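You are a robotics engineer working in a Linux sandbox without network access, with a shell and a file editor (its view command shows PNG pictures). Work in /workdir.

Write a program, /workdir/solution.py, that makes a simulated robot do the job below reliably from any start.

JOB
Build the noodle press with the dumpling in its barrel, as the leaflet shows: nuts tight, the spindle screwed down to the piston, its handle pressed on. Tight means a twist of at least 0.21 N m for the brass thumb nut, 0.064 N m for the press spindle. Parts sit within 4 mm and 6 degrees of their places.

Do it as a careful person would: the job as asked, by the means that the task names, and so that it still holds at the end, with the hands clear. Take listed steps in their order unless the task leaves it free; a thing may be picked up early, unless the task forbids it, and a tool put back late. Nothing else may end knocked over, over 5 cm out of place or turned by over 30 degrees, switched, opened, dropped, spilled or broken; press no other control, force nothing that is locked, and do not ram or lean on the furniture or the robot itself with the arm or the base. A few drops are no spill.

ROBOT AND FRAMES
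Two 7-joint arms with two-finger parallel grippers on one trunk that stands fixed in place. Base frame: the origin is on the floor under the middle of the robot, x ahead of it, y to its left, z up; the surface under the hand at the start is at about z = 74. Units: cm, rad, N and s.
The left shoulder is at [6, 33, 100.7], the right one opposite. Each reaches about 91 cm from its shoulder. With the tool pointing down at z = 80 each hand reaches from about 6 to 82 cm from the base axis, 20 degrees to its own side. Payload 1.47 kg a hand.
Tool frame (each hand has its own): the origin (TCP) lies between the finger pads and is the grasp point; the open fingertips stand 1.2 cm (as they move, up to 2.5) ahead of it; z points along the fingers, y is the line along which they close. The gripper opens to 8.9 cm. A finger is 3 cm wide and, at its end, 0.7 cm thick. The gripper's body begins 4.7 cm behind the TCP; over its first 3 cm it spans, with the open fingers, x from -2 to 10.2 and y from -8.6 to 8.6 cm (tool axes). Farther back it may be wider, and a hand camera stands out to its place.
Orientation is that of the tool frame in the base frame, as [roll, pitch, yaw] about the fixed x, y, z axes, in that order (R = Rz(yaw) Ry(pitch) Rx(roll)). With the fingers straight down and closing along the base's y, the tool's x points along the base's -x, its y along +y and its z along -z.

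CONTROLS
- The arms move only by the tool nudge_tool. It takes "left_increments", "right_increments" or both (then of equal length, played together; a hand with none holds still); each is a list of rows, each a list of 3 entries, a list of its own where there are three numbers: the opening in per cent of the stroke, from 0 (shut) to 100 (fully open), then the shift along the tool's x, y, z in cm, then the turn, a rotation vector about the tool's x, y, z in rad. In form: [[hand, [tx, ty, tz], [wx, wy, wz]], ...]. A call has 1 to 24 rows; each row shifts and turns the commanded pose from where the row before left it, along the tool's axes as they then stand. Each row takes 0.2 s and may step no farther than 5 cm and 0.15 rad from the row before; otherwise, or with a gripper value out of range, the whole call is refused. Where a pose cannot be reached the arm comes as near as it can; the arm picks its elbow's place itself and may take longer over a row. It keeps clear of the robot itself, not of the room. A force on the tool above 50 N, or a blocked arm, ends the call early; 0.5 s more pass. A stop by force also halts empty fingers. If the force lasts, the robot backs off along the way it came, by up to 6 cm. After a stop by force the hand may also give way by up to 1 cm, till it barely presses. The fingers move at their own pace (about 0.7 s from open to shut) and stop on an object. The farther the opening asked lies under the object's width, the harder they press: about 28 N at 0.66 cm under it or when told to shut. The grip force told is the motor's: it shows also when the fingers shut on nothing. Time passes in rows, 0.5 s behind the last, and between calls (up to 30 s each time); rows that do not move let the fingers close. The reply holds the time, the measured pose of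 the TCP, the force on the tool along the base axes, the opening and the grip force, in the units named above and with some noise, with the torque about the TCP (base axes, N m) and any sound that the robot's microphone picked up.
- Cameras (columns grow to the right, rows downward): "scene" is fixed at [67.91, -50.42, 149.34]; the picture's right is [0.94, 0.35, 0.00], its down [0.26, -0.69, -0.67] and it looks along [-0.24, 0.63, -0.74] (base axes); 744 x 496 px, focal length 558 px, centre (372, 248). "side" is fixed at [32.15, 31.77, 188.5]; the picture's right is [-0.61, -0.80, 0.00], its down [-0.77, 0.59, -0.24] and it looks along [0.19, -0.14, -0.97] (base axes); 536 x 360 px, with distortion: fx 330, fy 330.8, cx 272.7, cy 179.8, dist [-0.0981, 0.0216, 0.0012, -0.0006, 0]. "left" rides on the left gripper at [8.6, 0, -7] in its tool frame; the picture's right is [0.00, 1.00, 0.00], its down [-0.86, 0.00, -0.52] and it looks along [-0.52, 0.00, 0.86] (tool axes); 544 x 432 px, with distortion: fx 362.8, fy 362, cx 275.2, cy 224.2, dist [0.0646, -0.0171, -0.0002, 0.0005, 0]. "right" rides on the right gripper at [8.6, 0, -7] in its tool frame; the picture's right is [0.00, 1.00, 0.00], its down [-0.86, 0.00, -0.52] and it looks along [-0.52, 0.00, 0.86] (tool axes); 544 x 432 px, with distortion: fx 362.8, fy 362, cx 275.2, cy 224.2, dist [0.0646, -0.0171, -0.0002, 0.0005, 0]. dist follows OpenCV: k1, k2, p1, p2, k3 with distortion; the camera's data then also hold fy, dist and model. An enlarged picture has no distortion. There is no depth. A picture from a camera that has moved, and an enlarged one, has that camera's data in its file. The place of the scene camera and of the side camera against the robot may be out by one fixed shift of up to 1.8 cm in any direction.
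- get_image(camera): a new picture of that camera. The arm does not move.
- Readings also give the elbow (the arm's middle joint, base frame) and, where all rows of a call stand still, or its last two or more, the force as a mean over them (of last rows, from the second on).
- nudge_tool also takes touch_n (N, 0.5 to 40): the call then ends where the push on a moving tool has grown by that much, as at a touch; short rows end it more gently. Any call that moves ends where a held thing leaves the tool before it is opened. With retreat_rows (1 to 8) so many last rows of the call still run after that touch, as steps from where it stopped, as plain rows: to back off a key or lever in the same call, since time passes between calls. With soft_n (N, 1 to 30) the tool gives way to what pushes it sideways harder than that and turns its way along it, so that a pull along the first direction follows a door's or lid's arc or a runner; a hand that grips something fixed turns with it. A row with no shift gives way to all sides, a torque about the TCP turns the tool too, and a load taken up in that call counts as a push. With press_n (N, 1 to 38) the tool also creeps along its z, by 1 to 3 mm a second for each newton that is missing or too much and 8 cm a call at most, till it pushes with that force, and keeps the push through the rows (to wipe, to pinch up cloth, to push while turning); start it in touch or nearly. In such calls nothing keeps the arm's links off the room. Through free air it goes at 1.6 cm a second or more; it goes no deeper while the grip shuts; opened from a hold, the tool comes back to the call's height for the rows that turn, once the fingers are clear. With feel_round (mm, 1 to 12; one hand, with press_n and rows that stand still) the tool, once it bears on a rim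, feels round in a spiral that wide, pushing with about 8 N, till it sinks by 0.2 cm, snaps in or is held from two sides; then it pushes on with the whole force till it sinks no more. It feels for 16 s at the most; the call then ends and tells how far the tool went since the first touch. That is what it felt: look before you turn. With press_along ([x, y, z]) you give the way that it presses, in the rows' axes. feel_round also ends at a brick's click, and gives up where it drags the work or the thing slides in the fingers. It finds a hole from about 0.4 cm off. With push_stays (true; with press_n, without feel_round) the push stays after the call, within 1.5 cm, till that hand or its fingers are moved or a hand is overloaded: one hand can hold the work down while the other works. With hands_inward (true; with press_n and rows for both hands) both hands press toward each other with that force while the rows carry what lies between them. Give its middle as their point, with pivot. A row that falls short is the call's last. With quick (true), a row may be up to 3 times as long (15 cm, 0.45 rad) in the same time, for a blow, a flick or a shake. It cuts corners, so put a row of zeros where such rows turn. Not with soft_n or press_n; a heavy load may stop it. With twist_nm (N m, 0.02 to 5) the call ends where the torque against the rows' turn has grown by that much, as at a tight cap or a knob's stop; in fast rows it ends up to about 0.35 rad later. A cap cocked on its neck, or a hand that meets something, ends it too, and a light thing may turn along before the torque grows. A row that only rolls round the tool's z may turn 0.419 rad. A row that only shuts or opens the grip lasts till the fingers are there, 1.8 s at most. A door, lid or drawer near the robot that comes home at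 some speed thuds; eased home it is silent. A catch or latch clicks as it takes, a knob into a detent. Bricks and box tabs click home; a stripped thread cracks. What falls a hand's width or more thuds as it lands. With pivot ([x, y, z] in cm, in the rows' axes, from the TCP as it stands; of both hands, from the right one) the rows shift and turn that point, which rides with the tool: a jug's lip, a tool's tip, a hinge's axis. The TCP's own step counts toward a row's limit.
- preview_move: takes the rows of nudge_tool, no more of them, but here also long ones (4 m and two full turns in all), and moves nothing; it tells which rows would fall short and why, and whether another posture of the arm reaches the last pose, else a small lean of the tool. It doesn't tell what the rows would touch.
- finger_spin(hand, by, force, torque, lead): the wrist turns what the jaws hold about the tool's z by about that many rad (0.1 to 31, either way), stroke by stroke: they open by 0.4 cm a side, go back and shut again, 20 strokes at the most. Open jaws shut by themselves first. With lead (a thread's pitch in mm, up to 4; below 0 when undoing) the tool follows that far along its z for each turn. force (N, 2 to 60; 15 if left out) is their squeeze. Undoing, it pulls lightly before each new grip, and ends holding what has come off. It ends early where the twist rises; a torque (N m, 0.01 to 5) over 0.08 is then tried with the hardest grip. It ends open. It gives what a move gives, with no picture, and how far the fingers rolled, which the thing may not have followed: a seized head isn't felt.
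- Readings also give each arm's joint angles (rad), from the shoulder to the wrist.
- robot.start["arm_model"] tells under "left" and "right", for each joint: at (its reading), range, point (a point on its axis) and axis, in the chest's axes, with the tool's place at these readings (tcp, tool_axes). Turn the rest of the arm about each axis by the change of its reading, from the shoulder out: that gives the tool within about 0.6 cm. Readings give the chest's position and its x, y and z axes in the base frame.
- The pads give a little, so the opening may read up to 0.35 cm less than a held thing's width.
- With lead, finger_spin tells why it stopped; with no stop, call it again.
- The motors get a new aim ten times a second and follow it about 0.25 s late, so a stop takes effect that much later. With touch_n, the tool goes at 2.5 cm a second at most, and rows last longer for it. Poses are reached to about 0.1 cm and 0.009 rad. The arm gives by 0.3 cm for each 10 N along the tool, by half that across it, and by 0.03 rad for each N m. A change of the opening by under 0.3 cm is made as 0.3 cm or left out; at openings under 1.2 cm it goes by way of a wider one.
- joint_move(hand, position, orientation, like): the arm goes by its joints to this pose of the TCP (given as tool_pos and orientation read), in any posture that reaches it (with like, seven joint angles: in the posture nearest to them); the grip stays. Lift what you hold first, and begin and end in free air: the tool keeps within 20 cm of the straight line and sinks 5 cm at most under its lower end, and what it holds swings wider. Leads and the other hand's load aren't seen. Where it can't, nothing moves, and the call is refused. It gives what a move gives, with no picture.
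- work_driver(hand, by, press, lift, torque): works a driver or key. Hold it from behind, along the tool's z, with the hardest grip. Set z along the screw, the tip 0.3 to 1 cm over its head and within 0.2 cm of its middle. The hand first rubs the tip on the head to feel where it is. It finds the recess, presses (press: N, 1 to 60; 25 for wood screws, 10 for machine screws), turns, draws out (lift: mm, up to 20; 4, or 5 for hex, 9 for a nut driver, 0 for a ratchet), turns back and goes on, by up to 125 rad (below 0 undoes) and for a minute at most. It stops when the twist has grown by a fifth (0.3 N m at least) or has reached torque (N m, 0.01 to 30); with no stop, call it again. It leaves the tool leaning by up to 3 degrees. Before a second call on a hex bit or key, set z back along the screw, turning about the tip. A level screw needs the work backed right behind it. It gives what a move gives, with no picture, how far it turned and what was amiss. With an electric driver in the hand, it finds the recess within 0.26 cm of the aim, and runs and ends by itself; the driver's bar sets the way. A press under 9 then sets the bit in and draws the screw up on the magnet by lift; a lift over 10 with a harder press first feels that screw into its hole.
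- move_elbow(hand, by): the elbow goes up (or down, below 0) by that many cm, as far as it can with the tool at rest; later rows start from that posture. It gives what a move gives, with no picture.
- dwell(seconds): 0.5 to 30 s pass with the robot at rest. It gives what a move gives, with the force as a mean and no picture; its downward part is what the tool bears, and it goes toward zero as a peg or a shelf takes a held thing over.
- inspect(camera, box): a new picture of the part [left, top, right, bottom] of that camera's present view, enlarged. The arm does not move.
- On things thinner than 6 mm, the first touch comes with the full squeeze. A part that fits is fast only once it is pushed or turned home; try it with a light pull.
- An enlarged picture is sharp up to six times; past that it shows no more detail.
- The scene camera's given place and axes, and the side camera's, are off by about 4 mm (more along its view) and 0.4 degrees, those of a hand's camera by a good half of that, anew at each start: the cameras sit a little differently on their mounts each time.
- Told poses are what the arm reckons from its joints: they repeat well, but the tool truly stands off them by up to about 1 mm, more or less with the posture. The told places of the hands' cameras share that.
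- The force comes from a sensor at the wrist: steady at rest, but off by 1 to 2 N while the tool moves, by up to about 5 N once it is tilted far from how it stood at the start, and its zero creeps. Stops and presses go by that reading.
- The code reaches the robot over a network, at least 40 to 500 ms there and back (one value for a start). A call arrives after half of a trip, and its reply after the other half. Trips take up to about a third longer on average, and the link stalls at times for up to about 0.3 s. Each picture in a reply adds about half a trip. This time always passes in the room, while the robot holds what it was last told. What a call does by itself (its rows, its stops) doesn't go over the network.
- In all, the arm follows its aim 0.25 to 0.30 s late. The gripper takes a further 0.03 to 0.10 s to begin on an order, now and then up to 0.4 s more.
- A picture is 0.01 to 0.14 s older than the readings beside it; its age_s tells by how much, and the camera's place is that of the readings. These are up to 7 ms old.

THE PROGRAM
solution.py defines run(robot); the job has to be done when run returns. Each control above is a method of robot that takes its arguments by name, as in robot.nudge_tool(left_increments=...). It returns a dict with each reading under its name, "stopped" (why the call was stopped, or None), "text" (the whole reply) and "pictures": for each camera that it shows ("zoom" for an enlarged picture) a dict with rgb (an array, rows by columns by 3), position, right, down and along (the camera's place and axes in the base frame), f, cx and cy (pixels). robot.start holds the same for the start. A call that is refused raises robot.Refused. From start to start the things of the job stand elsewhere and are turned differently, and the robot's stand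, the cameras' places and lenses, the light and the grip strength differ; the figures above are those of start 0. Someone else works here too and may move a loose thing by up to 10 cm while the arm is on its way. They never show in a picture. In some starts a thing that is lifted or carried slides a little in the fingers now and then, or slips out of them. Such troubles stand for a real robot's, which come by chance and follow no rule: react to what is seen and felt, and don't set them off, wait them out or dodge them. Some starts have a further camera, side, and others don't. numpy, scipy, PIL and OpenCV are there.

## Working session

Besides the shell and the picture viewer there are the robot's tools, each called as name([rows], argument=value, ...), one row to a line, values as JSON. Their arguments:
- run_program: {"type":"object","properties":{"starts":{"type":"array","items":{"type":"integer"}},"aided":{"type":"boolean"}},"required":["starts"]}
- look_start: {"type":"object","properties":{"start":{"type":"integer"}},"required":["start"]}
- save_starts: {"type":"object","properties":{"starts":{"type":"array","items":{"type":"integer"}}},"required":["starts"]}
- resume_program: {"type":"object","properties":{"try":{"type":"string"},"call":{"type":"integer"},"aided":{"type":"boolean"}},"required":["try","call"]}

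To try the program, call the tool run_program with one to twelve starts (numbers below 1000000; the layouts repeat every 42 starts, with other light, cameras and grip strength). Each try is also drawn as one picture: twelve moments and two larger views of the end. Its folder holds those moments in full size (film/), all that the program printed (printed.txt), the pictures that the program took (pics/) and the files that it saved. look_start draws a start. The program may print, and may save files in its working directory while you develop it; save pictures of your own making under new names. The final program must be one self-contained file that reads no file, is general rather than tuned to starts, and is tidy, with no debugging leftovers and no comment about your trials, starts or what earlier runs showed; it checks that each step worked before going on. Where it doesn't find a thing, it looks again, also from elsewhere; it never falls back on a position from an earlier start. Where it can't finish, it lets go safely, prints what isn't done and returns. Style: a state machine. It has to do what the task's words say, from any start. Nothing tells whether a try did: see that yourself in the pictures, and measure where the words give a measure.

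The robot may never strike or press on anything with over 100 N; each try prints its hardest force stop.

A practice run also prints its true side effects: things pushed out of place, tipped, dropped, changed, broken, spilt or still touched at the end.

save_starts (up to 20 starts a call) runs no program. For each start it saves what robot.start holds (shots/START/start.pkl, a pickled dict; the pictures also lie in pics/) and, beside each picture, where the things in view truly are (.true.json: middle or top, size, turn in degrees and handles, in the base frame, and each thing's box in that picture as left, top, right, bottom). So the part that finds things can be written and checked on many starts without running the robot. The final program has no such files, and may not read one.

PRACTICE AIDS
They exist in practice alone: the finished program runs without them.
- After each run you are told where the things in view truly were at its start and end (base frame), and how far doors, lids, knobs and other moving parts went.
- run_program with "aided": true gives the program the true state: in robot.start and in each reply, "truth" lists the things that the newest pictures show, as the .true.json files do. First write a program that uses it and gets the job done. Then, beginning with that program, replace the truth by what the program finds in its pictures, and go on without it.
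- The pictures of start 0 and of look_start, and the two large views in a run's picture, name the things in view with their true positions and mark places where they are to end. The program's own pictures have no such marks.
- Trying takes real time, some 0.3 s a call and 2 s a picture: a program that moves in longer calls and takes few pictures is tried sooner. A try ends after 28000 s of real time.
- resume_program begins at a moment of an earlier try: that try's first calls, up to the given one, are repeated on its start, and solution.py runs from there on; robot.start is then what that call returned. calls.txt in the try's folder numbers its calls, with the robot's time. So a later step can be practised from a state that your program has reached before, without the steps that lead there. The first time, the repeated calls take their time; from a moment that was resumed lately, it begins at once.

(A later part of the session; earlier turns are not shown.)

```bash
cd /workdir; cat src/a_geometry.py src/b_parts.py
```

```text
"""Builds the noodle press from the parts on the two trays, in the leaflet's order.

Parts are found by fitting their drawn shapes to the edges in the hand cameras' pictures.
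Lengths are in cm, angles in rad, forces in N and twists in N m.
"""
import enum
import functools
import itertools
import math
import re
from dataclasses import dataclass

import cv2
import numpy as np
from scipy.spatial.transform import Rotation

# ---------------------------------------------------------------------------- geometry

UP = np.array([0.0, 0.0, 1.0])
THIRD = 2 * math.pi / 3
rad = math.radians
norm = np.linalg.norm


def rot(vector):
    return Rotation.from_rotvec(vector).as_matrix()


def rotvec(matrix):
    return Rotation.from_matrix(matrix).as_rotvec()


def wrap(angle, period=2 * math.pi):
    return (angle + period / 2) % period - period / 2


def polar(radius, angle, z=0.0):
    return np.array([radius * math.cos(angle), radius * math.sin(angle), z])


def heading(vector):
    return math.atan2(vector[1], vector[0])


class Pose:
    """A place p and a turn R; `a @ b` chains two poses and `a(points)` maps points."""

    def __init__(self, p=(0, 0, 0), R=None):
        self.p = np.array(p, float)
        self.R = np.eye(3) if R is None else R

    def __matmul__(self, other):
        return Pose(self.p + self.R @ other.p, self.R @ other.R)

    def __call__(self, points):
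        return np.asarray(points) @ self.R.T + self.p

    def __add__(self, shift):
        return Pose(self.p + shift, self.R)

    def local(self, points):
        return (np.asarray(points) - self.p) @ self.R

    def inverse(self):
        return Pose(-self.R.T @ self.p, self.R.T)

    @property
    def yaw(self):
        return math.atan2(self.R[1, 0] - self.R[0, 1], self.R[0, 0] + self.R[1, 1])

    @property
    def tilt(self):
        return math.acos(min(1.0, max(-1.0, self.R[2, 2])))


def upright(p=(0, 0, 0), yaw=0.0):
    return Pose(p, rot(yaw * UP))


def tool_axes(facing, lean=0.0, roll=0.0):
    """Fingers down, the camera on the side `facing`, then leant that way and rolled sideways."""
    return rot(facing * UP) @ rot([roll, 0, 0]) @ rot([0, -lean, 0]) @ np.diag([1.0, -1, -1])


class Prism:
    """A convex polygon, grown by a radius that changes with height: (z, radius) pairs."""

    def __init__(self, profile, corners=((0, 0),), pose=None, hole=False):
        self.z, self.r = np.array(profile, float).T
        self.corners = np.array(corners, float)[:, :2]
        self.pose = pose or Pose()
        self.hole = hole

    def distance(self, points):
        """Roughly the distance of points from the surface, below zero inside."""
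        points = self.pose.local(points)
        x, y, z = points[..., 0], points[..., 1], points[..., 2]
        if len(self.corners) == 1:
            across = np.hypot(x - self.corners[0, 0], y - self.corners[0, 1])
        else:
            across, inside = np.inf, len(self.corners) > 2
            for a, b in zip(self.corners, np.roll(self.corners, -1, 0)):
                (ex, ey), dx, dy = b - a, x - a[0], y - a[1]
                t = np.clip((dx * ex + dy * ey) / (ex * ex + ey * ey), 0, 1)
                across = np.minimum(across, np.hypot(dx - t * ex, dy - t * ey))
                inside = inside & (ex * dy > ey * dx)
            across = np.where(inside, -across, across)
        ends = np.maximum(self.z[0] - z, z - self.z[-1]) - (0.1 if self.hole else 0)
        return np.maximum(across - np.interp(z, self.z, self.r), ends)

    def ring(self, z, radius, spacing):
        """Points round the prism at one height, and the tangents there."""
        def middles(length, least=0):
            count = max(least, round(length / spacing))
            return (np.arange(count) + 0.5) / max(count, 1)

        points, angles = [], []
        after = np.roll(self.corners, -1, 0)
        bend = 2 * math.pi / len(self.corners)
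        for a, b in zip(self.corners, after):
            normal = heading(b - a) - math.pi / 2
            run = middles(norm(b - a), 2 if norm(b - a) else 0)
            arc = middles(radius * bend, round(bend * 1.3) if radius else 0)
            points += [a + run[:, None] * (b - a), np.tile(b, (len(arc), 1))]
            angles += [np.full(len(run), normal), normal + bend * arc]
        angles = np.concatenate(angles)
        cos, sin, zero = np.cos(angles), np.sin(angles), np.zeros(len(angles))
        points = np.c_[np.concatenate(points) + radius * np.c_[cos, sin], zero + z]
        return self.pose(points), np.c_[-sin, cos, zero] @ self.pose.R.T

    def flanks(self, eye, spacing):
        """Points on the outline of a round prism's side as seen from eye, and the tangents."""
        eye = self.pose.local(eye) - [*self.corners[0], 0]
        for z0, z1, r0, r1 in zip(self.z, self.z[1:], self.r, self.r[1:]):
            if len(self.corners) > 1 or self.hole or z1 - z0 < spacing / 2:
                continue
            slope = (r1 - r0) / (z1 - z0)
            cosine = (r0 + slope * (eye[2] - z0)) / (norm(eye[:2]) + 1e-9)
            count = round((z1 - z0) / spacing + 0.5)
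            t = ((np.arange(count) + 0.5) / count)[:, None]
            for side in (-1, 1) if abs(cosine) < 1 else ():
                angle = heading(eye) + side * math.acos(cosine)
                a, b = polar(r0, angle, z0), polar(r1, angle, z1)
                points = a + t * (b - a) + [*self.corners[0], 0]
                yield self.pose(points), np.tile(self.pose.R @ (b - a) / norm(b - a), (count, 1))


class Shape:
    """Prisms less the holes in them.

    It looks the same after a turn by period (0: after any turn). Of a smooth shape only the
    outline shows as an edge.
    """

    def __init__(self, *prisms, period=0.0, smooth=False):
        self.prisms, self.period, self.smooth = prisms, period, smooth
        skin, rings = [], []
        for prism in prisms:
            levels = np.union1d(prism.z[[0, -1]], np.arange(prism.z[0], prism.z[-1], 0.8))
            skin += [prism.ring(z, np.interp(z, prism.z, prism.r), 0.8)[0] for z in levels]
            for z, radius in zip(prism.z, prism.r):
                points, tangents = prism.ring(z, radius, 0.2 + 0.04 * (radius + np.ptp(prism.corners)))
                solids = [other for other in prisms if other is not prism and not (other.hole or prism.hole)]
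                free = np.ones(len(points), bool)
                for other in solids:
                    free &= other.distance(points + (0.01 if z < prism.z[-1] else -0.01) * UP) > 0
                rings.append((points[free], tangents[free]))
        self.skin, self.rings = np.concatenate(skin), rings
        self.height = self.skin[:, 2].max()
        self.radius = norm(self.skin[:, :2], axis=1).max()
        self.middle = self.height / 2 * UP

    def distance(self, points):
        distance = np.inf
        for prism in self.prisms:
            own = prism.distance(points)
            distance = np.maximum(distance, -own) if prism.hole else np.minimum(distance, own)
        return distance

    def hides(self, points, eye, through=False):
        """Which points the shape hides from eye (with through: also which it stands behind)."""
        rays = eye - points
        rays /= norm(rays, axis=1, keepdims=True)
        steps = np.r_[0.06:0.7:0.12, 0.8:4:0.25, 4:max(self.height, self.radius) + 4:0.5]
        steps = np.r_[steps, -steps[:16]] if through else steps
        return self.distance(points[:, None] + steps[:, None] * rays[:, None]).min(1) < -0.012

    def edges(self, eye):
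        """Points on the edges that show from eye, and their tangents, in the shape's frame."""
        found = self.rings + [flank for prism in self.prisms for flank in prism.flanks(eye, 0.4)]
        points, tangents = (np.concatenate(each) for each in zip(*found))
        rays = eye - points
        seen = np.abs((rays * tangents).sum(1)) < 0.9 * norm(rays, axis=1) + (np.abs(tangents[:, 2]) > 0.9) * 99
        seen &= (np.abs(self.distance(points)) < 0.03) & ~self.hides(points, eye, self.smooth)
        return points[seen], tangents[seen]


# ------------------------------------------------------------------------------- parts

TABLE = 74.0        # height of the table's top
TRAY = 74.4         # height of the trays' floors
RIM = 75.4          # height of the trays' rims
LEG_CIRCLE = 7.2    # from the press's axis to its legs
DISH_WALL = 0.55    # how far the dish's wall leans outward
CORNERS = [polar(LEG_CIRCLE, k * THIRD) for k in range(3)]


def tube(radius, z0, z1, **rest):
    return Prism([(z0, radius), (z1, radius)], **rest)


def square(side):
    return [polar(side / math.sqrt(2), (k + 0.5) * math.pi / 2) for k in range(4)]


SHAPES = {
    "foot": Shape(
        Prism([(0, 9.8), (1.0, 9.8), (1.4, 9.3)]), tube(4.8, 1.4, 1.7), tube(4.42, 1.6, 1.7, hole=True),
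        *[tube(1.4, 1.4, 3.2, corners=[c]) for c in CORNERS],
        *[tube(0, 0.5, 3.2, corners=square(1.02), pose=upright(c, heading(c)), hole=True) for c in CORNERS],
        period=THIRD),
    "dish": Shape(Prism([(0, 4.2), (1.7, 5.2)]), Prism([(0.25, 4.0), (1.7, 5.05)], hole=True)),
    "leg": Shape(
        tube(0, 0, 1.7, corners=square(1.0)), tube(0.83, 1.7, 7.68), Prism([(7.68, 0.39), (19.9, 0.39)])),
    "plate": Shape(
        tube(1.6, 0, 0.8, corners=CORNERS), tube(3.07, 0, 0.8, hole=True),
        *[tube(0.44, 0, 0.8, corners=[c], hole=True) for c in CORNERS], period=THIRD),
    "cup": Shape(tube(3.01, 0, 2.38), tube(3.49, 0.8, 1.0), tube(2.74, 0.42, 2.38, hole=True)),
    "barrel": Shape(tube(2.68, 0, 6.18), tube(2.39, 0, 6.18, hole=True)),
    "dumpling": Shape(
        Prism([(0, 1.3), (0.1, 1.7), (0.4, 2.0), (0.8, 2.1), (2.6, 2.1), (3.0, 2.0), (3.3, 1.7), (3.4, 1.3)]),
        smooth=True),
    "piston": Shape(tube(2.3, 0, 1.2), tube(0.79, 1.2, 5.15)),
    "sleeve": Shape(tube(0.79, 0, 9.48), tube(0.44, 0, 9.48, hole=True)),
    "yoke": Shape(
        *[tube(1.25, 0, 0.8, corners=[(0, 0, 0), c]) for c in CORNERS], tube(1.68, 0, 1.95),
        tube(0.7, 0, 1.95, hole=True), *[tube(0.44, 0, 0.8, corners=[c], hole=True) for c in CORNERS],
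        period=THIRD),
    "nut": Shape(tube(1.35, 0, 1.38), tube(0.41, 0, 1.38, hole=True)),
    "spindle": Shape(tube(0.65, 0, 6.05), tube(1.46, 6.05, 7.25), tube(0.49, 7.25, 8.5)),
    "handle": Shape(
        tube(1.08, 0, 2.47),
        *[tube(radius, start, end, pose=Pose(1.75 * UP, rot([side * math.pi / 2, 0, 0])))
          for side in (-1, 1) for radius, start, end in ((0.37, 0.5, 3.1), (0.78, 3.0, 7.5))],
        period=math.pi),
    "holder": Shape(tube(1.3, 0, 2.0)),
}


@dataclass(eq=False)
class Body:
    """A part and where it is believed to be."""
    kind: str
    pose: Pose

    @property
    def shape(self):
        return SHAPES[self.kind]

    @property
    def middle(self):
        return self.pose(self.shape.middle)

    @property
    def top(self):
        return self.pose(self.shape.height * UP)

    @property
    def skin(self):
        return self.pose(self.shape.skin)


@dataclass
class Thread:
    home: float     # height of the part's underside above the table when it is tight
    pitch: float
    twist: float    # what it is tightened to


@dataclass
class Step:
    """One picture of the leaflet."""
    kind: str
    guide: str              # the part that it goes on or in
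    seat: float             # height of its underside above the table where it is let go
    entry: float            # how far it slides along its guide on the way there
    width: float            # between the pads
    opening: float          # of the fingers as they come and go
    tips: float             # height of the lowest fingertip above its underside
    leans: tuple = (0,)     # of the hand that holds it, in degrees
    push: float = 8.0       # that seats it
    count: int = 1
    thread: Thread = None


LEAFLET = [
    Step("dish", "foot", 1.4, 0.6, 0.5, 1.6, 0.85, (1, -1), push=4),
    Step("leg", "foot", 1.5, 1.7, 0.8, 3.0, 13.7, (0, 15, 30, 40), push=14, count=3),
    Step("plate", "leg", 9.2, 12.2, 2.54, 3.5, 0.15),
    Step("cup", "plate", 9.2, 0.8, 6.04, 7.8, 1.15, (0, 15, -15)),
    Step("barrel", "cup", 9.6, 2.0, 5.35, 7.3, 3.2, (0, 15, -15, 30)),
    Step("dumpling", "barrel", 14.2, 1.6, 4.2, 5.8, 1.8, (0, 15, -15, 30), push=0),
    Step("piston", "barrel", 13.0, 2.8, 1.6, 3.5, 3.1, (0, 15, -15, 25), push=3),
    Step("sleeve", "leg", 10.0, 11.4, 1.58, 3.5, 6.0, (0, 15, 30, 40), count=3),
    Step("yoke", "leg", 19.5, 1.9, 3.38, 5.0, 0.95, (0, 8, -8)),
    Step("nut", "leg", 21.0, 0.4, 2.77, 4.4, 0.3, (0, 10, -10, 20), push=4, count=3,
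         thread=Thread(20.3, 0.125, 0.33)),
    Step("spindle", "yoke", 20.3, 1.2, 2.89, 4.6, 5.0, (0, 15, 30, 40), push=4,
         thread=Thread(18.2, 0.35, 0.2)),
    Step("handle", "spindle", 25.5, 1.2, 2.2, 4.0, 0.9, (0, 10, -10, 20, -20), push=19),
]
STEPS = {step.kind: step for step in LEAFLET}
```

```bash
cd /workdir; cat src/c_vision.py
```

```text
# ------------------------------------------------------------------------------ vision

CAMERA = np.array([8.6, 0.0, -7.0])      # a hand camera's place in the tool frame
SIGHT = np.array([-0.516, 0.0, 0.856])   # and the way it looks


def fingertip(width):
    """How far the fingertips stand ahead of the TCP at an opening."""
    return math.sqrt(5.5 ** 2 - (width / 2 - 0.9) ** 2) - 3.0


def hand_boxes(width):
    """The hand as boxes in the tool frame, [lowest corner, highest corner]; fingers first."""
    end, half = fingertip(width), width / 2
    knuckle = min(half + 5.3, 0.27 * width + 6.2)
    finger = [[(-1.5, half, end - 1), (1.5, half + 0.7, end)],
              [(-1.5, half, end - 4.2), (1.5, half + 1.5, end - 1)],
              [(-1.2, half + 0.3, end - 6), (1.2, half + 2.8, end - 3.0)],
              [(-0.7, half + 1, end - 10), (0.7, knuckle, end - 5.5)]]
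    mirrored = [[(lo[0], -hi[1], lo[2]), (hi[0], -lo[1], hi[2])] for lo, hi in finger]
    return np.array(finger + mirrored + [
        [(-2.6, -5.1, -8), (2.6, 5.1, -4.7)], [(-3.6, -5.1, -16), (3.6, 5.1, -8)],
        [(-5.5, -1.6, -12), (-3.2, 1.6, -8.4)], [(-5, -5, -30), (5, 5, -16)],
        [(3.6, -0.5, -13), (7.1, 0.5, -10)], [(7.1, -0.5, -12), (8.5, 0.5, -9)],
        [(7.6, -1.2, -10), (11, 1.2, -6.7)]], float)


class View:
    """A picture without distortion, its camera's pose, and the hand that carries the camera."""

    def __init__(self, picture, tool, width, mount):
        self.f, self.centre = picture["f"], np.array([picture["cx"], picture["cy"]])
        rgb = np.ascontiguousarray(picture["rgb"], np.uint8)
        if "dist" in picture:
            def matrix(fy):
                return np.array([[self.f, 0, picture["cx"] - 0.5], [0, fy, picture["cy"] - 0.5], [0, 0, 1]])
            maps = cv2.initUndistortRectifyMap(matrix(picture.get("fy", self.f)), np.array(picture["dist"], float),
                                               None, matrix(self.f), rgb.shape[1::-1], cv2.CV_32FC1)
            rgb = cv2.remap(rgb, *maps, cv2.INTER_LINEAR, borderMode=cv2.BORDER_REPLICATE)
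        self.rgb = cv2.GaussianBlur(rgb.astype(np.float32), (0, 0), 0.8)
        self.tone = np.sqrt(self.rgb + 4)
        self.size = np.array(rgb.shape[1::-1])
        axes = np.array([picture[key] for key in ("right", "down", "along")], float).T
        self.told = Pose(picture["position"], Rotation.from_matrix(axes).as_matrix())
        self.tool, self.width, self.fields = tool, width, {}
        self.remount(mount)

    def remount(self, mount):
        """Corrects the camera's pose by a shift and a turn in the tool frame."""
        R, self.mount = self.tool.R, mount.copy()
        self.camera = Pose(self.told.p + R @ mount[:3], rot(R @ mount[3:]) @ self.told.R)

    def project(self, points):
        """Pixel coordinates and depths of points."""
        local = self.camera.local(points)
        depth = np.maximum(local[..., 2], 0.1)
        return local[..., :2] * (self.f / depth[..., None]) + self.centre - 0.5, depth

    def normals(self, points, tangents):
        """Unit normals, in the picture, of edges through points."""
        normals = np.cross(self.camera.local(points), tangents @ self.camera.R)[..., :2]
        return normals / (norm(normals, axis=-1, keepdims=True) + 1e-9)

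    def shows(self, points):
        """Which points lie in the picture and not behind the fingers."""
        pixels, depth = self.project(points)
        shown = ((pixels > 9) & (pixels < self.size - 10)).all(-1) & (depth > 1)
        rays = self.tool.local(points) - CAMERA + 1e-9
        for box in hand_boxes(self.width)[:8]:
            low, high = (box[0] - CAMERA) / rays, (box[1] - CAMERA) / rays
            enter, leave = np.minimum(low, high).max(-1), np.maximum(low, high).min(-1)
            shown &= (enter > leave) | (enter > 0.98)
        return shown

    @staticmethod
    def sample(image, pixels):
        found = cv2.remap(image, pixels.reshape(-1, pixels.shape[-2], 2).astype(np.float32), None, cv2.INTER_LINEAR)
        return found.reshape(*pixels.shape[:-1], -1)

    def colours(self, points):
        return self.sample(self.rgb, self.project(points)[0])

    def field(self, blur):
        """The edges' direction at each pixel, as a doubled angle's cosine and sine; zero where none."""
        blur = round(2 ** (round(2 * math.log2(max(blur, 0.7))) / 2), 1)
        if blur not in self.fields:
            tone = cv2.GaussianBlur(self.tone, (0, 0), max(0.3 * blur, 0.3))
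            dx, dy = cv2.Sobel(tone, -1, 1, 0, scale=0.125), cv2.Sobel(tone, -1, 0, 1, scale=0.125)
            xx, yy, xy = ((a * b).sum(-1) for a, b in ((dx, dx), (dy, dy), (dx, dy)))
            tensor = cv2.GaussianBlur(np.dstack([xx - yy, 2 * xy, xx + yy]), (0, 0), blur)
            floor = 2 * np.median(tensor[::4, ::4, 2]) + 0.02 / blur
            self.fields[blur] = tensor[..., :2] / (tensor[..., 2:] + floor)
        return self.fields[blur]

    def agreement(self, pixels, normals, blur):
        """How well the picture's edges run as expected at the pixels: 1 fully, 0 by chance."""
        found = self.sample(self.field(blur), pixels)
        x, y = normals[..., 0], normals[..., 1]
        return found[..., 0] * (x * x - y * y) + found[..., 1] * 2 * x * y

    def nearest_edges(self, pixels, normals, reach):
        """Distances in pixels along the normals to the likeliest edge, and weights for them."""
        steps = np.linspace(-1, 1, 33) * reach[:, None]
        line = pixels[:, None] + steps[..., None] * normals[:, None]
        aside = normals[:, None, ::-1] * [1, -1]
        ahead, behind = (sum(self.sample(self.rgb, line + shift * aside + side * normals[:, None])
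                             for shift in (-1.5, 0, 1.5)) / 3 for side in (1, -1))
        strength = norm(ahead - behind, axis=-1) / (2 * np.sqrt(ahead.mean((1, 2)) + 4)[:, None])
        peak = np.zeros(strength.shape, bool)
        peak[:, 1:-1] = (strength[:, 1:-1] > strength[:, :-2]) & (strength[:, 1:-1] >= strength[:, 2:])
        trust = strength ** 2 / (strength ** 2 + 0.25)
        likely = peak * trust * strength ** 0.3 * np.exp(-2 * np.linspace(-1, 1, 33) ** 2)
        best, rows = np.clip(likely.argmax(1), 1, 31), np.arange(len(pixels))
        before, at, after = (strength[rows, best + k] for k in (-1, 0, 1))
        fine = np.clip((before - after) / (2 * (before - 2 * at + after) - 1e-9), -0.5, 0.5)
        return steps[rows, best] + fine * reach / 16, (peak * trust)[rows, best]


def outline(bodies, view, others=()):
    """The bodies' edges that nothing known hides in a view: points and tangents."""
    found, eye = [], view.camera.p
    for body in bodies:
        points, tangents = body.shape.edges(body.pose.local(eye))
        points, tangents = body.pose(points), tangents @ body.pose.R.T
        shown = view.shows(points)
        for other in {*bodies, *others} - {body}:
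            if shown.any():
                shown[shown] = ~screens(other, points[shown], eye)
        found.append((points[shown], tangents[shown]))
    return tuple(np.concatenate(each) for each in zip(*found))


def screens(body, points, eye):
    """Which points a body hides from eye."""
    points, eye = body.pose.local(points), body.pose.local(eye)
    rays = eye - points + 1e-9
    low, high = (body.shape.skin.min(0) - points) / rays, (body.shape.skin.max(0) - points) / rays
    enter = np.maximum(np.minimum(low, high).max(1), 0.1 / norm(rays, axis=1))
    leave = np.minimum(np.maximum(low, high).min(1), 1)
    near, hidden = enter < leave, np.zeros(len(points), bool)
    if near.any():
        along = np.linspace(enter[near], leave[near], 20).T
        hidden[near] = body.shape.distance(points[near, None] + along[..., None] * rays[near, None]).min(1) < 0
    return hidden


def balance(normals):
    """Weights that let edges of all directions count alike, so that mere stripes score nothing."""
    sector = (np.arctan2(normals[:, 1], normals[:, 0]) * 4 / math.pi).round().astype(int) % 4
    weights = 1 / (np.bincount(sector)[sector] + 4)
    return weights / weights.sum()


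def likeness(views, bodies, others=()):
    """How well the views' edges agree with the bodies', up to 1; None where too little shows."""
    scores = []
    for view in views:
        points, tangents = outline(bodies, view, others)
        if len(points) >= 16:
            (pixels, depth), normals = view.project(points), view.normals(points, tangents)
            scores.append(view.agreement(pixels, normals, 0.05 * view.f / depth.mean()) @ balance(normals))
    return float(np.mean(scores)) if scores else None


class Group:
    """Bodies that move as one, by about `play` along and about the axes of `frame`."""

    def __init__(self, bodies, play, frame=None):
        self.bodies, self.play = bodies, np.array(play, float)
        self.frame = frame or upright(bodies[0].pose.p)
        self.motion = Pose()

    def move(self, amount):
        motion = self.frame @ Pose(amount[:3], rot(amount[3:])) @ self.frame.inverse()
        for body in self.bodies:
            body.pose = motion @ self.motion.inverse() @ body.pose
        self.motion = motion

    def pulls(self, view, points, tangents, reach):
        """How each edge point's error depends on the group's and the camera's motion; errors; weights."""
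        points, tangents = self.motion(points), tangents @ self.motion.R.T
        (pixels, depth), normals = view.project(points), view.normals(points, tangents)
        errors, weights = view.nearest_edges(pixels, normals, np.maximum(reach * view.f / depth, 3))
        across = np.c_[normals, -((pixels - view.centre) * normals).sum(1) / view.f] @ view.camera.R.T
        own = np.c_[across @ self.frame.R, np.cross(points - self.motion(self.frame.p), across) @ self.frame.R]
        mount = -np.c_[across @ view.tool.R, np.cross(points - view.camera.p, across) @ view.tool.R]
        return own, mount, errors * depth / view.f, weights


def fit(views, groups, reach, others=(), mount_play=np.zeros(6)):
    """Moves the groups onto the edges within reach in the views.

    With mount_play the camera's pose on the hand is fitted as well, and returned.
    """
    play = np.concatenate([group.play for group in groups] + [mount_play])
    free, x = play > 0, np.r_[np.zeros(6 * len(groups)), views[0].mount if views else np.zeros(6)]
    others = [*others, *(body for group in groups for body in group.bodies)]
    for turn in range(7):
        if turn in (0, 3):
            edges = []
            for (k, group), view in itertools.product(enumerate(groups), views):
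                points, tangents = outline(group.bodies, view, others)
                if len(points):
                    edges.append((k, view, group.motion.local(points), tangents @ group.motion.R))
        if not edges:
            break
        found = []
        for k, view, points, tangents in edges:
            own, mount, errors, weights = groups[k].pulls(view, points, tangents, reach)
            rows = np.zeros((len(own), len(play)))
            rows[:, 6 * k:6 * k + 6], rows[:, -6:] = own, mount
            found.append((rows[:, free], errors, weights))
        rows, errors, weights = (np.concatenate(each) for each in zip(*found))
        step, prior = np.zeros(free.sum()), play[free] ** -2
        for scale in np.array([1, 0.5, 0.3, 0.25]) * reach:
            weight = weights / (1 + ((errors - rows @ step) / scale) ** 2) ** 2 / 0.1 ** 2
            step = np.linalg.solve(rows.T * weight @ rows + np.diag(prior),
                                   rows.T @ (weight * errors) - prior * x[free])
        x[free] += step
        for k, group in enumerate(groups):
            group.move(x[6 * k:6 * k + 6])
        if mount_play.any():
            for view in views:
                view.remount(x[-6:])
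        reach = max(0.6 * reach, 0.12)
    return x[-6:]


def grid(centre, span, step, z):
    """Level points within span of centre, as rows by columns."""
    xs, ys = (middle + np.arange(-half, half + step / 2, step) for middle, half in zip(centre, span))
    return np.stack(np.broadcast_arrays(xs[:, None], ys, z), -1)


def grid_scores(views, kind, rest, places, yaws, step):
    """For each place and yaw, how well a part that rests there in pose `rest` agrees with the views."""
    shape, total, count = SHAPES[kind], np.zeros((len(places), len(yaws))), np.zeros(len(places))
    for view in views:
        rays = view.camera.p - places
        slants = np.round(np.arctan2(norm(rays[:, :2], axis=1), rays[:, 2]) / 0.25) * 0.25
        slants *= len(yaws) == 1
        shown = view.shows(places + rest(shape.middle)[2] * UP)
        for slant in np.unique(slants[shown]):
            some = np.flatnonzero(shown & (slants == slant))
            points, tangents = shape.edges(rest.local(35 * np.array([math.sin(slant), 0, math.cos(slant)])))
            points, tangents = rest(points), tangents @ rest.R.T
            weights = balance(tangents @ rot([0, slant, 0]))
            few = np.searchsorted(np.cumsum(weights), (np.arange(40) + 0.5) / 40)
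            points, tangents = points[few], tangents[few]
            blur = 0.5 * step * view.f / norm(rays[some], axis=1).mean()
            for k, yaw in enumerate(yaws):
                turns = np.arctan2(rays[some, 1], rays[some, 0]) if len(yaws) == 1 else np.array([yaw])
                turns = rot(turns[:, None] * UP).transpose(0, 2, 1)
                placed = places[some, None] + points @ turns
                normals = view.normals(placed, tangents @ turns)
                total[some, k] += view.agreement(view.project(placed)[0], normals, blur).mean(1)
            count[some] += 1
    return total / (count[:, None] + 0.3)


def is_pale(views, body):
    spots = body.middle + [polar(1.2, angle, 1.2) for angle in range(6)]
    red, _, blue = np.median([view.colours(spots) for view in views] or np.zeros((1, 1, 3)), (0, 1))
    return red > 80 and 0.62 * red < blue < 1.25 * red


def search(views, kind, rest, centre, span, floor, most, others):
    """The likeliest places of a part within span of centre, as (likeness, body).

    The part rests in pose `rest` on floor(places), which is not a number where it cannot be.
    """
    shape = SHAPES[kind]
    period = shape.period if abs(rest.R[2, 2]) > 0.99 else 2 * math.pi
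    size = norm(rest(shape.skin)[:, :2], axis=1).max()
    step = min(max(0.4, size / 8), 1.0)
    places, found = grid(centre, span, step, 0).reshape(-1, 3), []
    places[:, 2] = floor(places)
    places = places[~np.isnan(places[:, 2])]
    yaws = np.arange(0, period, step / size) if period else [0.0]
    scores = grid_scores(views, kind, rest, places, yaws, step)
    while len(found) < most and scores.max(initial=0) > 0.08:
        at, turn = np.unravel_index(scores.argmax(), scores.shape)
        scores[norm(places - places[at], axis=1) < 1.5] = 0
        near = grid(places[at], (step, step), step / 3, places[at, 2]).reshape(-1, 3)
        turns = yaws[turn] + np.linspace(-1, 1, 7) * step / size if period else yaws
        fine = grid_scores(views, kind, rest, near, turns, step / 2)
        at, turn = np.unravel_index(fine.argmax(), fine.shape)
        body = Body(kind, upright(near[at], turns[turn]) @ rest)
        seeing = [view for view in views if view.shows(body.middle)]
        fit(seeing, [Group([body], [0.5, 0.5, 0, 0, 0, 0.1 * bool(period)])], 0.4, others)
        score = likeness(seeing, [body], others) or 0.0
        found.append((score if kind != "dumpling" or is_pale(seeing, body) else 0.0, body))
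    return found


class Tray:
    """The rectangle of a blue tray."""

    def __init__(self, corners):
        self.pose = upright([*corners.mean(0), 0], wrap(heading(corners[1] - corners[0]), math.pi / 2))
        self.half = np.abs(self.pose.local(np.c_[corners, np.zeros(4)])).mean(0)[:2]
        x, y = self.half - 0.45
        self.rim = self.pose(tube(0, 0, 0, corners=[(x, y), (-x, y), (-x, -y), (x, -y)]).ring(RIM, 0, 0.5)[0])

    def depth(self, points):
        """How far inside the tray points lie."""
        return (self.half - np.abs(self.pose.local(points)[..., :2])).min(-1)


def find_trays(views, centre, span):
    places = grid(centre, span, 0.3, (TRAY + RIM) / 2)
    votes = np.zeros(places.shape[:2])
    for view in views:
        red, _, blue = np.moveaxis(view.colours(places), -1, 0)
        votes += view.shows(places) * np.where(blue > 1.25 * red + 5, 1, -1)
    mask = cv2.morphologyEx((votes > 0).astype(np.uint8), cv2.MORPH_OPEN, np.ones((7, 7), np.uint8))
    trays = []
    for contour in cv2.findContours(mask, cv2.RETR_EXTERNAL, cv2.CHAIN_APPROX_NONE)[0]:
        if cv2.contourArea(contour) * 0.3 ** 2 > 300:
            points = places[contour[:, 0, 1], contour[:, 0, 0], :2]
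            trays.append(Tray(cv2.boxPoints(cv2.minAreaRect(points.astype(np.float32))).astype(float)))
    return trays
```

```bash
cd /workdir; cat src/d_arm.py src/e_plan.py
```

```text
# -------------------------------------------------------------------------------- arms

STROKE = 8.89   # the fingers' widest opening
STILL = [0.0, 0.0, 0.0]


class Trouble(Exception):
    """Something did not go as planned."""


class Link:
    """The robot, its latest readings and the sounds that it has heard."""

    def __init__(self, robot):
        self.robot, self.reply, self.heard = robot, robot.start, set()

    def call(self, control, **arguments):
        try:
            reply = getattr(self.robot, control)(**arguments)
        except self.robot.Refused as refusal:
            raise Trouble(f"{control} was refused: {refusal}") from refusal
        for sounds in re.findall(r"heard: (.*)", reply["text"]):
            self.heard.update(re.findall(r"\w+", sounds))
        self.reply = {**self.reply, "stopped": None, **reply}
        return self.reply


class Arm:
    """One arm with its hand, its camera and the part that it holds."""

    def __init__(self, link, hand):
        self.link, self.hand, self.side = link, hand, 1 if hand == "left" else -1
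        start = link.robot.start
        chest, model = Pose(start["chest position"], np.array(start["chest axes"]).T), start["arm_model"][hand]
        self.zero, self.pivots = np.array(model["at"]), chest(model["point"])
        self.axes = np.array(model["axis"]) @ chest.R.T / norm(model["axis"], axis=1, keepdims=True)
        self.tool = chest @ Pose(model["tcp"], np.array(model["tool_axes"]).T)
        self.shoulder = self.pivots[0]
        self.parking = Pose([*(self.shoulder + polar(46, self.side * 0.6))[:2], 110], tool_axes(self.side * 0.6))
        self.mount = np.zeros(6)    # the correction of the camera's pose
        self.asked = STROKE
        self.load = None            # the held Body
        self.hold = None            # and its pose in the tool frame

    def reading(self, name):
        return self.link.reply[f"{self.hand}_{name}"]

    @property
    def pose(self):
        return Pose(self.reading("tool_pos"), Rotation.from_euler("xyz", self.reading("orientation")).as_matrix())

    @property
    def width(self):
        return self.reading("width")

    def azimuth(self, point):
        return heading(point - self.shoulder)

    def turn(self, pose):
        """The side that the camera is on, from straight away from the shoulder."""
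        return wrap(Pose(R=pose.R * [1, -1, -1]).yaw - self.azimuth(pose.p))

    def joints(self, poses):
        """Joint angles with the elbow up for tool poses; not a number where there are none."""
        p, R = np.array([pose.p for pose in poses]), np.array([pose.R for pose in poses])
        q = np.array([[-self.side * self.azimuth(pose.p), 0.2, 0, 1.8, 0, 1.2, self.side * self.turn(pose)]
                      for pose in poses])
        for _ in range(16):
            turned, shift, lines = np.tile(np.eye(3), (len(q), 1, 1)), np.zeros((len(q), 3)), []
            for pivot, axis, angles in zip(self.pivots, self.axes, (q - self.zero).T):
                pivot, axis = turned @ pivot + shift, turned @ axis
                spin = rot(axis * angles[:, None])
                turned, shift = spin @ turned, np.einsum("nij,nj->ni", spin, shift - pivot) + pivot
                lines.append((pivot, axis))
            reached = turned @ self.tool.p + shift
            error = np.c_[(p - reached) / 30, rotvec(R @ (turned @ self.tool.R).transpose(0, 2, 1))]
            solved = norm(error, axis=1) < 0.004
            if solved.all():
                break
            rates = np.stack([np.c_[np.cross(axis, reached - pivot) / 30, axis] for pivot, axis in lines], 1)
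            rates[:, 2] = 0
            change = np.linalg.solve(rates @ rates.transpose(0, 2, 1) + 3e-4 * np.eye(7), rates @ error[..., None])
            q += change[..., 0] / np.maximum(1, np.abs(change).max(1) / 0.4)
        return np.where(solved[:, None], q, np.nan)

    def slack(self, poses):
        """How far the joints stay from awkward angles at tool poses; below zero where they do not."""
        q = self.joints(poses).T
        return np.nan_to_num(np.min([q[3] - 0.62, 1.5 - np.abs(q[4]), q[5] - 0.2, 2.75 - np.abs(q[6])], 0), nan=-1)

    def between(self, a, b, step=4.0):
        """Poses from a to b, a row apart, turning the way round that the wrist can."""
        yaw = self.turn(b) - self.turn(a) + wrap(self.azimuth(b.p) - self.azimuth(a.p))
        rest = rotvec(a.R.T @ rot(-yaw * UP) @ b.R)
        count = max(1, math.ceil(max(norm(b.p - a.p) / step, (abs(yaw) + norm(rest)) / 0.14)))
        return [Pose(a.p + t * (b.p - a.p), rot(t * yaw * UP) @ a.R @ rot(t * rest))
                for t in np.arange(1, count + 1) / count]

    def call(self, control, **arguments):
        """Works a control, keeps track of the load, and tells whether the call was cut short."""
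        reply = self.link.call(control, **arguments)
        if self.load:
            self.load.pose = self.pose @ self.hold
        return bool(reply["stopped"])

    def nudge(self, steps, **options):
        """Plays (shift, turn) steps; tells whether they were cut short."""
        rows = [[100 * self.asked / STROKE, list(map(float, shift)), list(map(float, turn))] for shift, turn in steps]
        return any(self.call("nudge_tool", **{f"{self.hand}_increments": rows[k:k + 24]}, **options)
                   for k in range(0, len(rows), 24))

    def follow(self, poses, **options):
        steps = [a.inverse() @ b for a, b in zip([self.pose, *poses], poses)]
        return self.nudge([(step.p, rotvec(step.R)) for step in steps], **options)

    def move(self, *goals, step=4.0):
        """Goes through the goals in straight lines, and makes sure that it got there."""
        stops = [self.pose, *goals]
        stopped = self.follow([pose for a, b in zip(stops, goals) for pose in self.between(a, b, step)])
        for _ in range(2):
            miss = self.pose.inverse() @ goals[-1]
            if norm(miss.p) < 0.25 and norm(rotvec(miss.R)) < 0.02:
                return
            if stopped or norm(miss.p) > 4:
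                break
            stopped = self.follow(self.between(self.pose, goals[-1], 1.0))
        if stopped or norm(miss.p) > 1:
            raise Trouble(f"the {self.hand} hand fell short: {self.link.reply['stopped']}")

    def creep(self, shift, touch, step):
        """Shifts the hand until it meets a force; tells whether it did."""
        return self.follow(self.between(self.pose, self.pose + shift, step), touch_n=touch)

    def press_down(self, force, rows, **options):
        self.nudge([(STILL, STILL)] * rows, press_n=force, press_along=(-UP @ self.pose.R).tolist(), **options)

    def grip(self, width):
        self.asked = min(max(float(width), 0.0), STROKE)
        self.nudge([(STILL, STILL)])

    def take(self, body):
        self.load, self.hold = body, self.pose.inverse() @ body.pose

    def unwind(self):
        """Goes to the parking place by the joints, which brings the elbow up."""
        self.move(self.pose + max(0, self.parking.p[2] - self.pose.p[2]) * UP)
        self.call("joint_move", hand=self.hand, position=self.parking.p.tolist(),
                  orientation=Rotation.from_matrix(self.parking.R).as_euler("xyz").tolist(),
                  like=self.joints([self.parking])[0].tolist())

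    def view(self):
        """The view in the latest reply."""
        return View(self.link.reply["pictures"][self.hand], self.pose, self.width, self.mount)

    def look(self):
        self.call("get_image", camera=self.hand)
        return self.view()

    def viewpoint(self, target, turn, lean, distance):
        """The tool pose from which the camera looks at target."""
        R = tool_axes(self.azimuth(target) + rad(turn), rad(lean))
        return Pose(target - R @ (CAMERA + distance * SIGHT), R)


# ---------------------------------------------------------------------------- planning

SAFE = 2.2   # the gap that a travelling hand keeps to everything


class Scene:
    """What is known to stand on the table."""

    def __init__(self):
        self.trays = []
        self.loose = []     # parts that are still to be built in
        self.press = []     # the foot, and the parts on it in their order
        self.holders = []

    @property
    def bodies(self):
        return self.loose + self.press + self.holders

    def built(self, kind):
        return [body for body in self.press if body.kind == kind]

    def depth(self, points):
        """How far inside a tray points lie."""
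        return np.max([tray.depth(points) for tray in self.trays], 0)

    def is_free(self, body):
        """Whether nothing else is known to be where a body is."""
        return all(a.shape.distance(a.pose.local(b.skin)).min() > 0.15
                   for other in self.loose + self.press if other is not body
                   and norm(other.middle - body.middle) < 25 for a, b in ((body, other), (other, body)))

    def obstacles(self, *but):
        """Points on all but some bodies, on the trays' rims, and on the leaflet that leans behind them."""
        points = [body.skin for body in self.bodies if body not in but]
        for tray in self.trays:
            sheet = grid((15, 0), (15, 40), 2.0, 0).reshape(-1, 3)
            sheet = np.c_[tray.half[0] + 2.5 + 0.45 * sheet[:, 0], sheet[:, 1], TABLE + sheet[:, 0]]
            points += [tray.rim, tray.pose(sheet)]
        return np.concatenate(points or [np.zeros((1, 3))])

    def guides(self, step):
        """The bodies that the step's next part goes on or in."""
        guides, number = self.built(step.guide), len(self.built(step.kind))
        return guides[number:number + 1] if len(guides) == step.count else guides

    def place(self, step):
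        """Where the step's next part is let go."""
        foot, guides = self.press[0].pose, self.guides(step)
        number = len(self.built(step.kind))
        middle, yaw = np.mean([guide.top for guide in guides], 0), foot.yaw
        if step.kind == "leg":
            middle, yaw = foot(CORNERS[number]), yaw + number * THIRD
        elif len(guides) == 3:
            yaw += np.mean([wrap(heading(leg.top - middle) - yaw, THIRD) for leg in guides])
        return upright([*middle[:2], foot.p[2] + step.seat], yaw)

    def spots(self, part):
        """Free places on the trays where a part can be put down, nearest to the press first."""
        places = np.concatenate([tray.pose(grid((0, 0), tray.half - part.shape.radius - 2, 2.5, TRAY).reshape(-1, 3))
                                 for tray in self.trays])
        for body in self.bodies:
            if body is not part:
                places = places[norm((places - body.middle)[:, :2], axis=1) > body.shape.radius + part.shape.radius + 3]
        return sorted(places, key=lambda place: norm(place - self.press[0].pose.p))


def clearance(points, tool, width):
    """The gap between a hand and the nearest of some points, up to 3 cm."""
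    boxes, local = hand_boxes(width), tool.local(points)
    local = local[((local > boxes.min((0, 1)) - 3) & (local < boxes.max((0, 1)) + 3)).all(1)]
    outside = np.maximum(boxes[:, 0, None] - local, local - boxes[:, 1, None])
    return norm(np.maximum(outside, 0), axis=-1).min(initial=3.0)


def lowest(tool, width):
    """The height of a hand's lowest corner."""
    boxes = hand_boxes(width)
    return tool.p[2] + (boxes * tool.R[2]).min(1).sum(1).min()


def route(arm, goal, scene):
    """Poses that take an arm and its load up, across and down to goal, clear of everything."""
    start, points = arm.pose, scene.obstacles(arm.load)

    def gap(tool):
        gaps = [clearance(points, tool, arm.width), lowest(tool, arm.width) - TRAY]
        if arm.load:
            shape, pose = arm.load.shape, tool @ arm.hold
            local = pose.local(points)
            local = local[((local > shape.skin.min(0) - 3) & (local < shape.skin.max(0) + 3)).all(1)]
            gaps += [shape.distance(local).min(initial=3.0), pose(shape.skin)[:, 2].min() - TRAY]
        return min(gaps)

    @functools.cache
    def passable(a, b, margin):
        poses = [a, *arm.between(a, b, 1.8 * margin)]
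        if norm((a.p - b.p)[:2]) < 1 and norm(rotvec(a.R.T @ b.R)) < 0.1:
            margin = min(gap(a), gap(b), margin) - 0.4
        return all(gap(pose) >= margin for pose in poses) and (arm.slack(poses[1:]) > -0.15).all()

    rises = (0, 2, 5, 9, 13, 18, 24)
    line = arm.between(start, goal, 1.0)
    middle = line[len(line) // 2]
    inward = polar(1, arm.azimuth(middle.p) + math.pi)
    vias = [[middle + pull * inward + (z - middle.p[2]) * UP] for pull in (0, 10, 20) for z in (96, 102, 107, 113)]
    ways = [[first, *via, last, goal] for first, via, last in itertools.product(
        [start + rise * UP for rise in rises], [[], *vias], [goal + rise * UP for rise in rises])]
    ways.sort(key=lambda way: norm(np.diff([pose.p for pose in [start, *way]], axis=0), axis=1).sum())
    for margin, way in itertools.product((SAFE, SAFE / 2), ways):
        if all(passable(a, b, margin) for a, b in zip([start, *way], way)):
            return way
    raise Trouble(f"the {arm.hand} hand finds no free way")


@dataclass
class Grasp:
    """A tool pose in a part's frame. Grasps of one family hold the part alike."""
    pose: Pose
    lean: float
    facing: float
    family: tuple
    back: float     # how far along its axis the hand comes in

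    def near(self, pose):
        """The tool pose before the hand comes in on a part in that pose."""
        return pose @ self.pose @ Pose(-self.back * UP)


def grasps(step, leans):
    """The ways to hold a step's part."""
    shape, reach = SHAPES[step.kind], fingertip(step.width)
    period = 90 if step.kind == "leg" else round(math.degrees(shape.period)) or 15
    facings = {"plate": range(30, 360, 60), "handle": (90, 270)}.get(step.kind, range(0, 360, 15))
    inset = min(1.5, (shape.height - step.tips) / 2)
    for lean, facing in itertools.product(leans, facings):
        R = tool_axes(rad(facing), rad(lean))
        pads = (step.tips - inset * R[2, 2] + 1.5 * abs(R[2, 0])) * UP
        if step.kind == "plate":
            pads = pads + polar(3.93, rad(facing + (90 if facing % 120 == 90 else -90)))
        elif step.kind == "dish":
            R = tool_axes(rad(facing), roll=-math.copysign(DISH_WALL, lean))
            pads = polar(4.55, heading(-R[:, 2]), step.tips) - inset * R[:, 2]
        yield Grasp(Pose(pads - (reach - inset) * R[:, 2], R), lean, rad(facing), (lean, facing % period),
                    shape.height - step.tips + 2.5)


def easiest(arm, step, pose, points, above):
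    """For each family, the arm's easiest (cost, grasp) on a part in a pose, also when that far above it."""
    options, best = list(grasps(step, step.leans)), {}
    tools = [[pose @ grasp.pose, grasp.near(pose), pose @ grasp.pose + above * UP] for grasp in options]
    slacks = arm.slack(sum(tools, [])).reshape(-1, 3).min(1)
    for grasp, (tool, near, _), slack in zip(options, tools, slacks):
        if slack > 0:
            gap = min(clearance(points, each, step.opening) for each in (tool, near))
            cost = (abs(grasp.lean) / 30 + 3 * max(0.5 - slack, 0) + 2 * max(1.2 - gap, 0) - 0.2 * gap
                    + 0.15 * abs(arm.turn(tool)) + 0.01 * norm(tool.p - arm.shoulder))
            if gap > 0.15 and cost < best.get(grasp.family, (math.inf,))[0]:
                best[grasp.family] = (cost, grasp)
    return best


@dataclass
class Plan:
    """An arm takes a part with one grasp, so that it has the other where it lets go."""
    arm: Arm
    take: Grasp
    put: Grasp
    spot: Pose = None   # where the part is put down for the other arm; None: it goes on the press

    def tool(self, place):
        """The tool pose that brings the held part to a place."""
        return place @ upright(yaw=self.put.facing - self.take.facing) @ self.arm.hold.inverse()


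def plan_for(arms, step, part, scene):
    """The easiest way to get a part to the press, by way of a free spot if no arm reaches both."""
    def pairs(takes, puts):
        return [(takes[arm][family][0] + puts[arm][family][0], arm, takes[arm][family][1], puts[arm][family][1])
                for arm in takes for family in takes[arm].keys() & puts[arm].keys()]

    def options(pose, above):
        return {arm: easiest(arm, step, pose, points, above) for arm in arms}

    points, place = scene.obstacles(part, *scene.built("barrel")), scene.place(step)
    over = max(body.top[2] for body in scene.press) + SAFE - place.p[2] if step.kind != "leg" else 6
    takes, puts = options(part.pose, 6), options(place, over)
    if direct := pairs(takes, puts):
        return Plan(*min(direct, key=lambda pair: pair[0])[1:])
    for spot in scene.spots(part)[:40:2] if step.kind not in ("leg", "spindle") else ():
        spot = upright(spot, part.pose.yaw)
        there = options(spot, 6)
        if pairs(there, puts) and (first := pairs(takes, there)):
            return Plan(*min(first, key=lambda pair: pair[0])[1:], spot)
    raise Trouble(f"no hand can bring the {step.kind} to the press")


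def plan_strokes(arms, step, pose, points):
    """The arm that turns a threaded part the farthest in a stroke, and its grasps from start to end."""
    for lean in (0, 5, 10, 15):
        runs = []
        for arm in arms:
            options = sorted(grasps(step, [lean]), key=lambda grasp: -arm.turn(pose @ grasp.pose))
            tools = [pose @ grasp.pose for grasp in options]
            slacks = np.minimum(arm.slack(tools), arm.slack([grasp.near(pose) for grasp in options]))
            usable = [slack > 0 and clearance(points, tool, step.opening) > 0.5 for slack, tool in zip(slacks, tools)]
            runs += [(arm, [grasp for _, grasp in run])
                     for good, run in itertools.groupby(zip(usable, options), lambda each: each[0]) if good]
        arm, run = max(runs, key=lambda each: len(each[1]), default=(None, []))
        if len(run) > 5:
            return arm, run
    raise Trouble(f"no hand can turn the {step.kind}")
```

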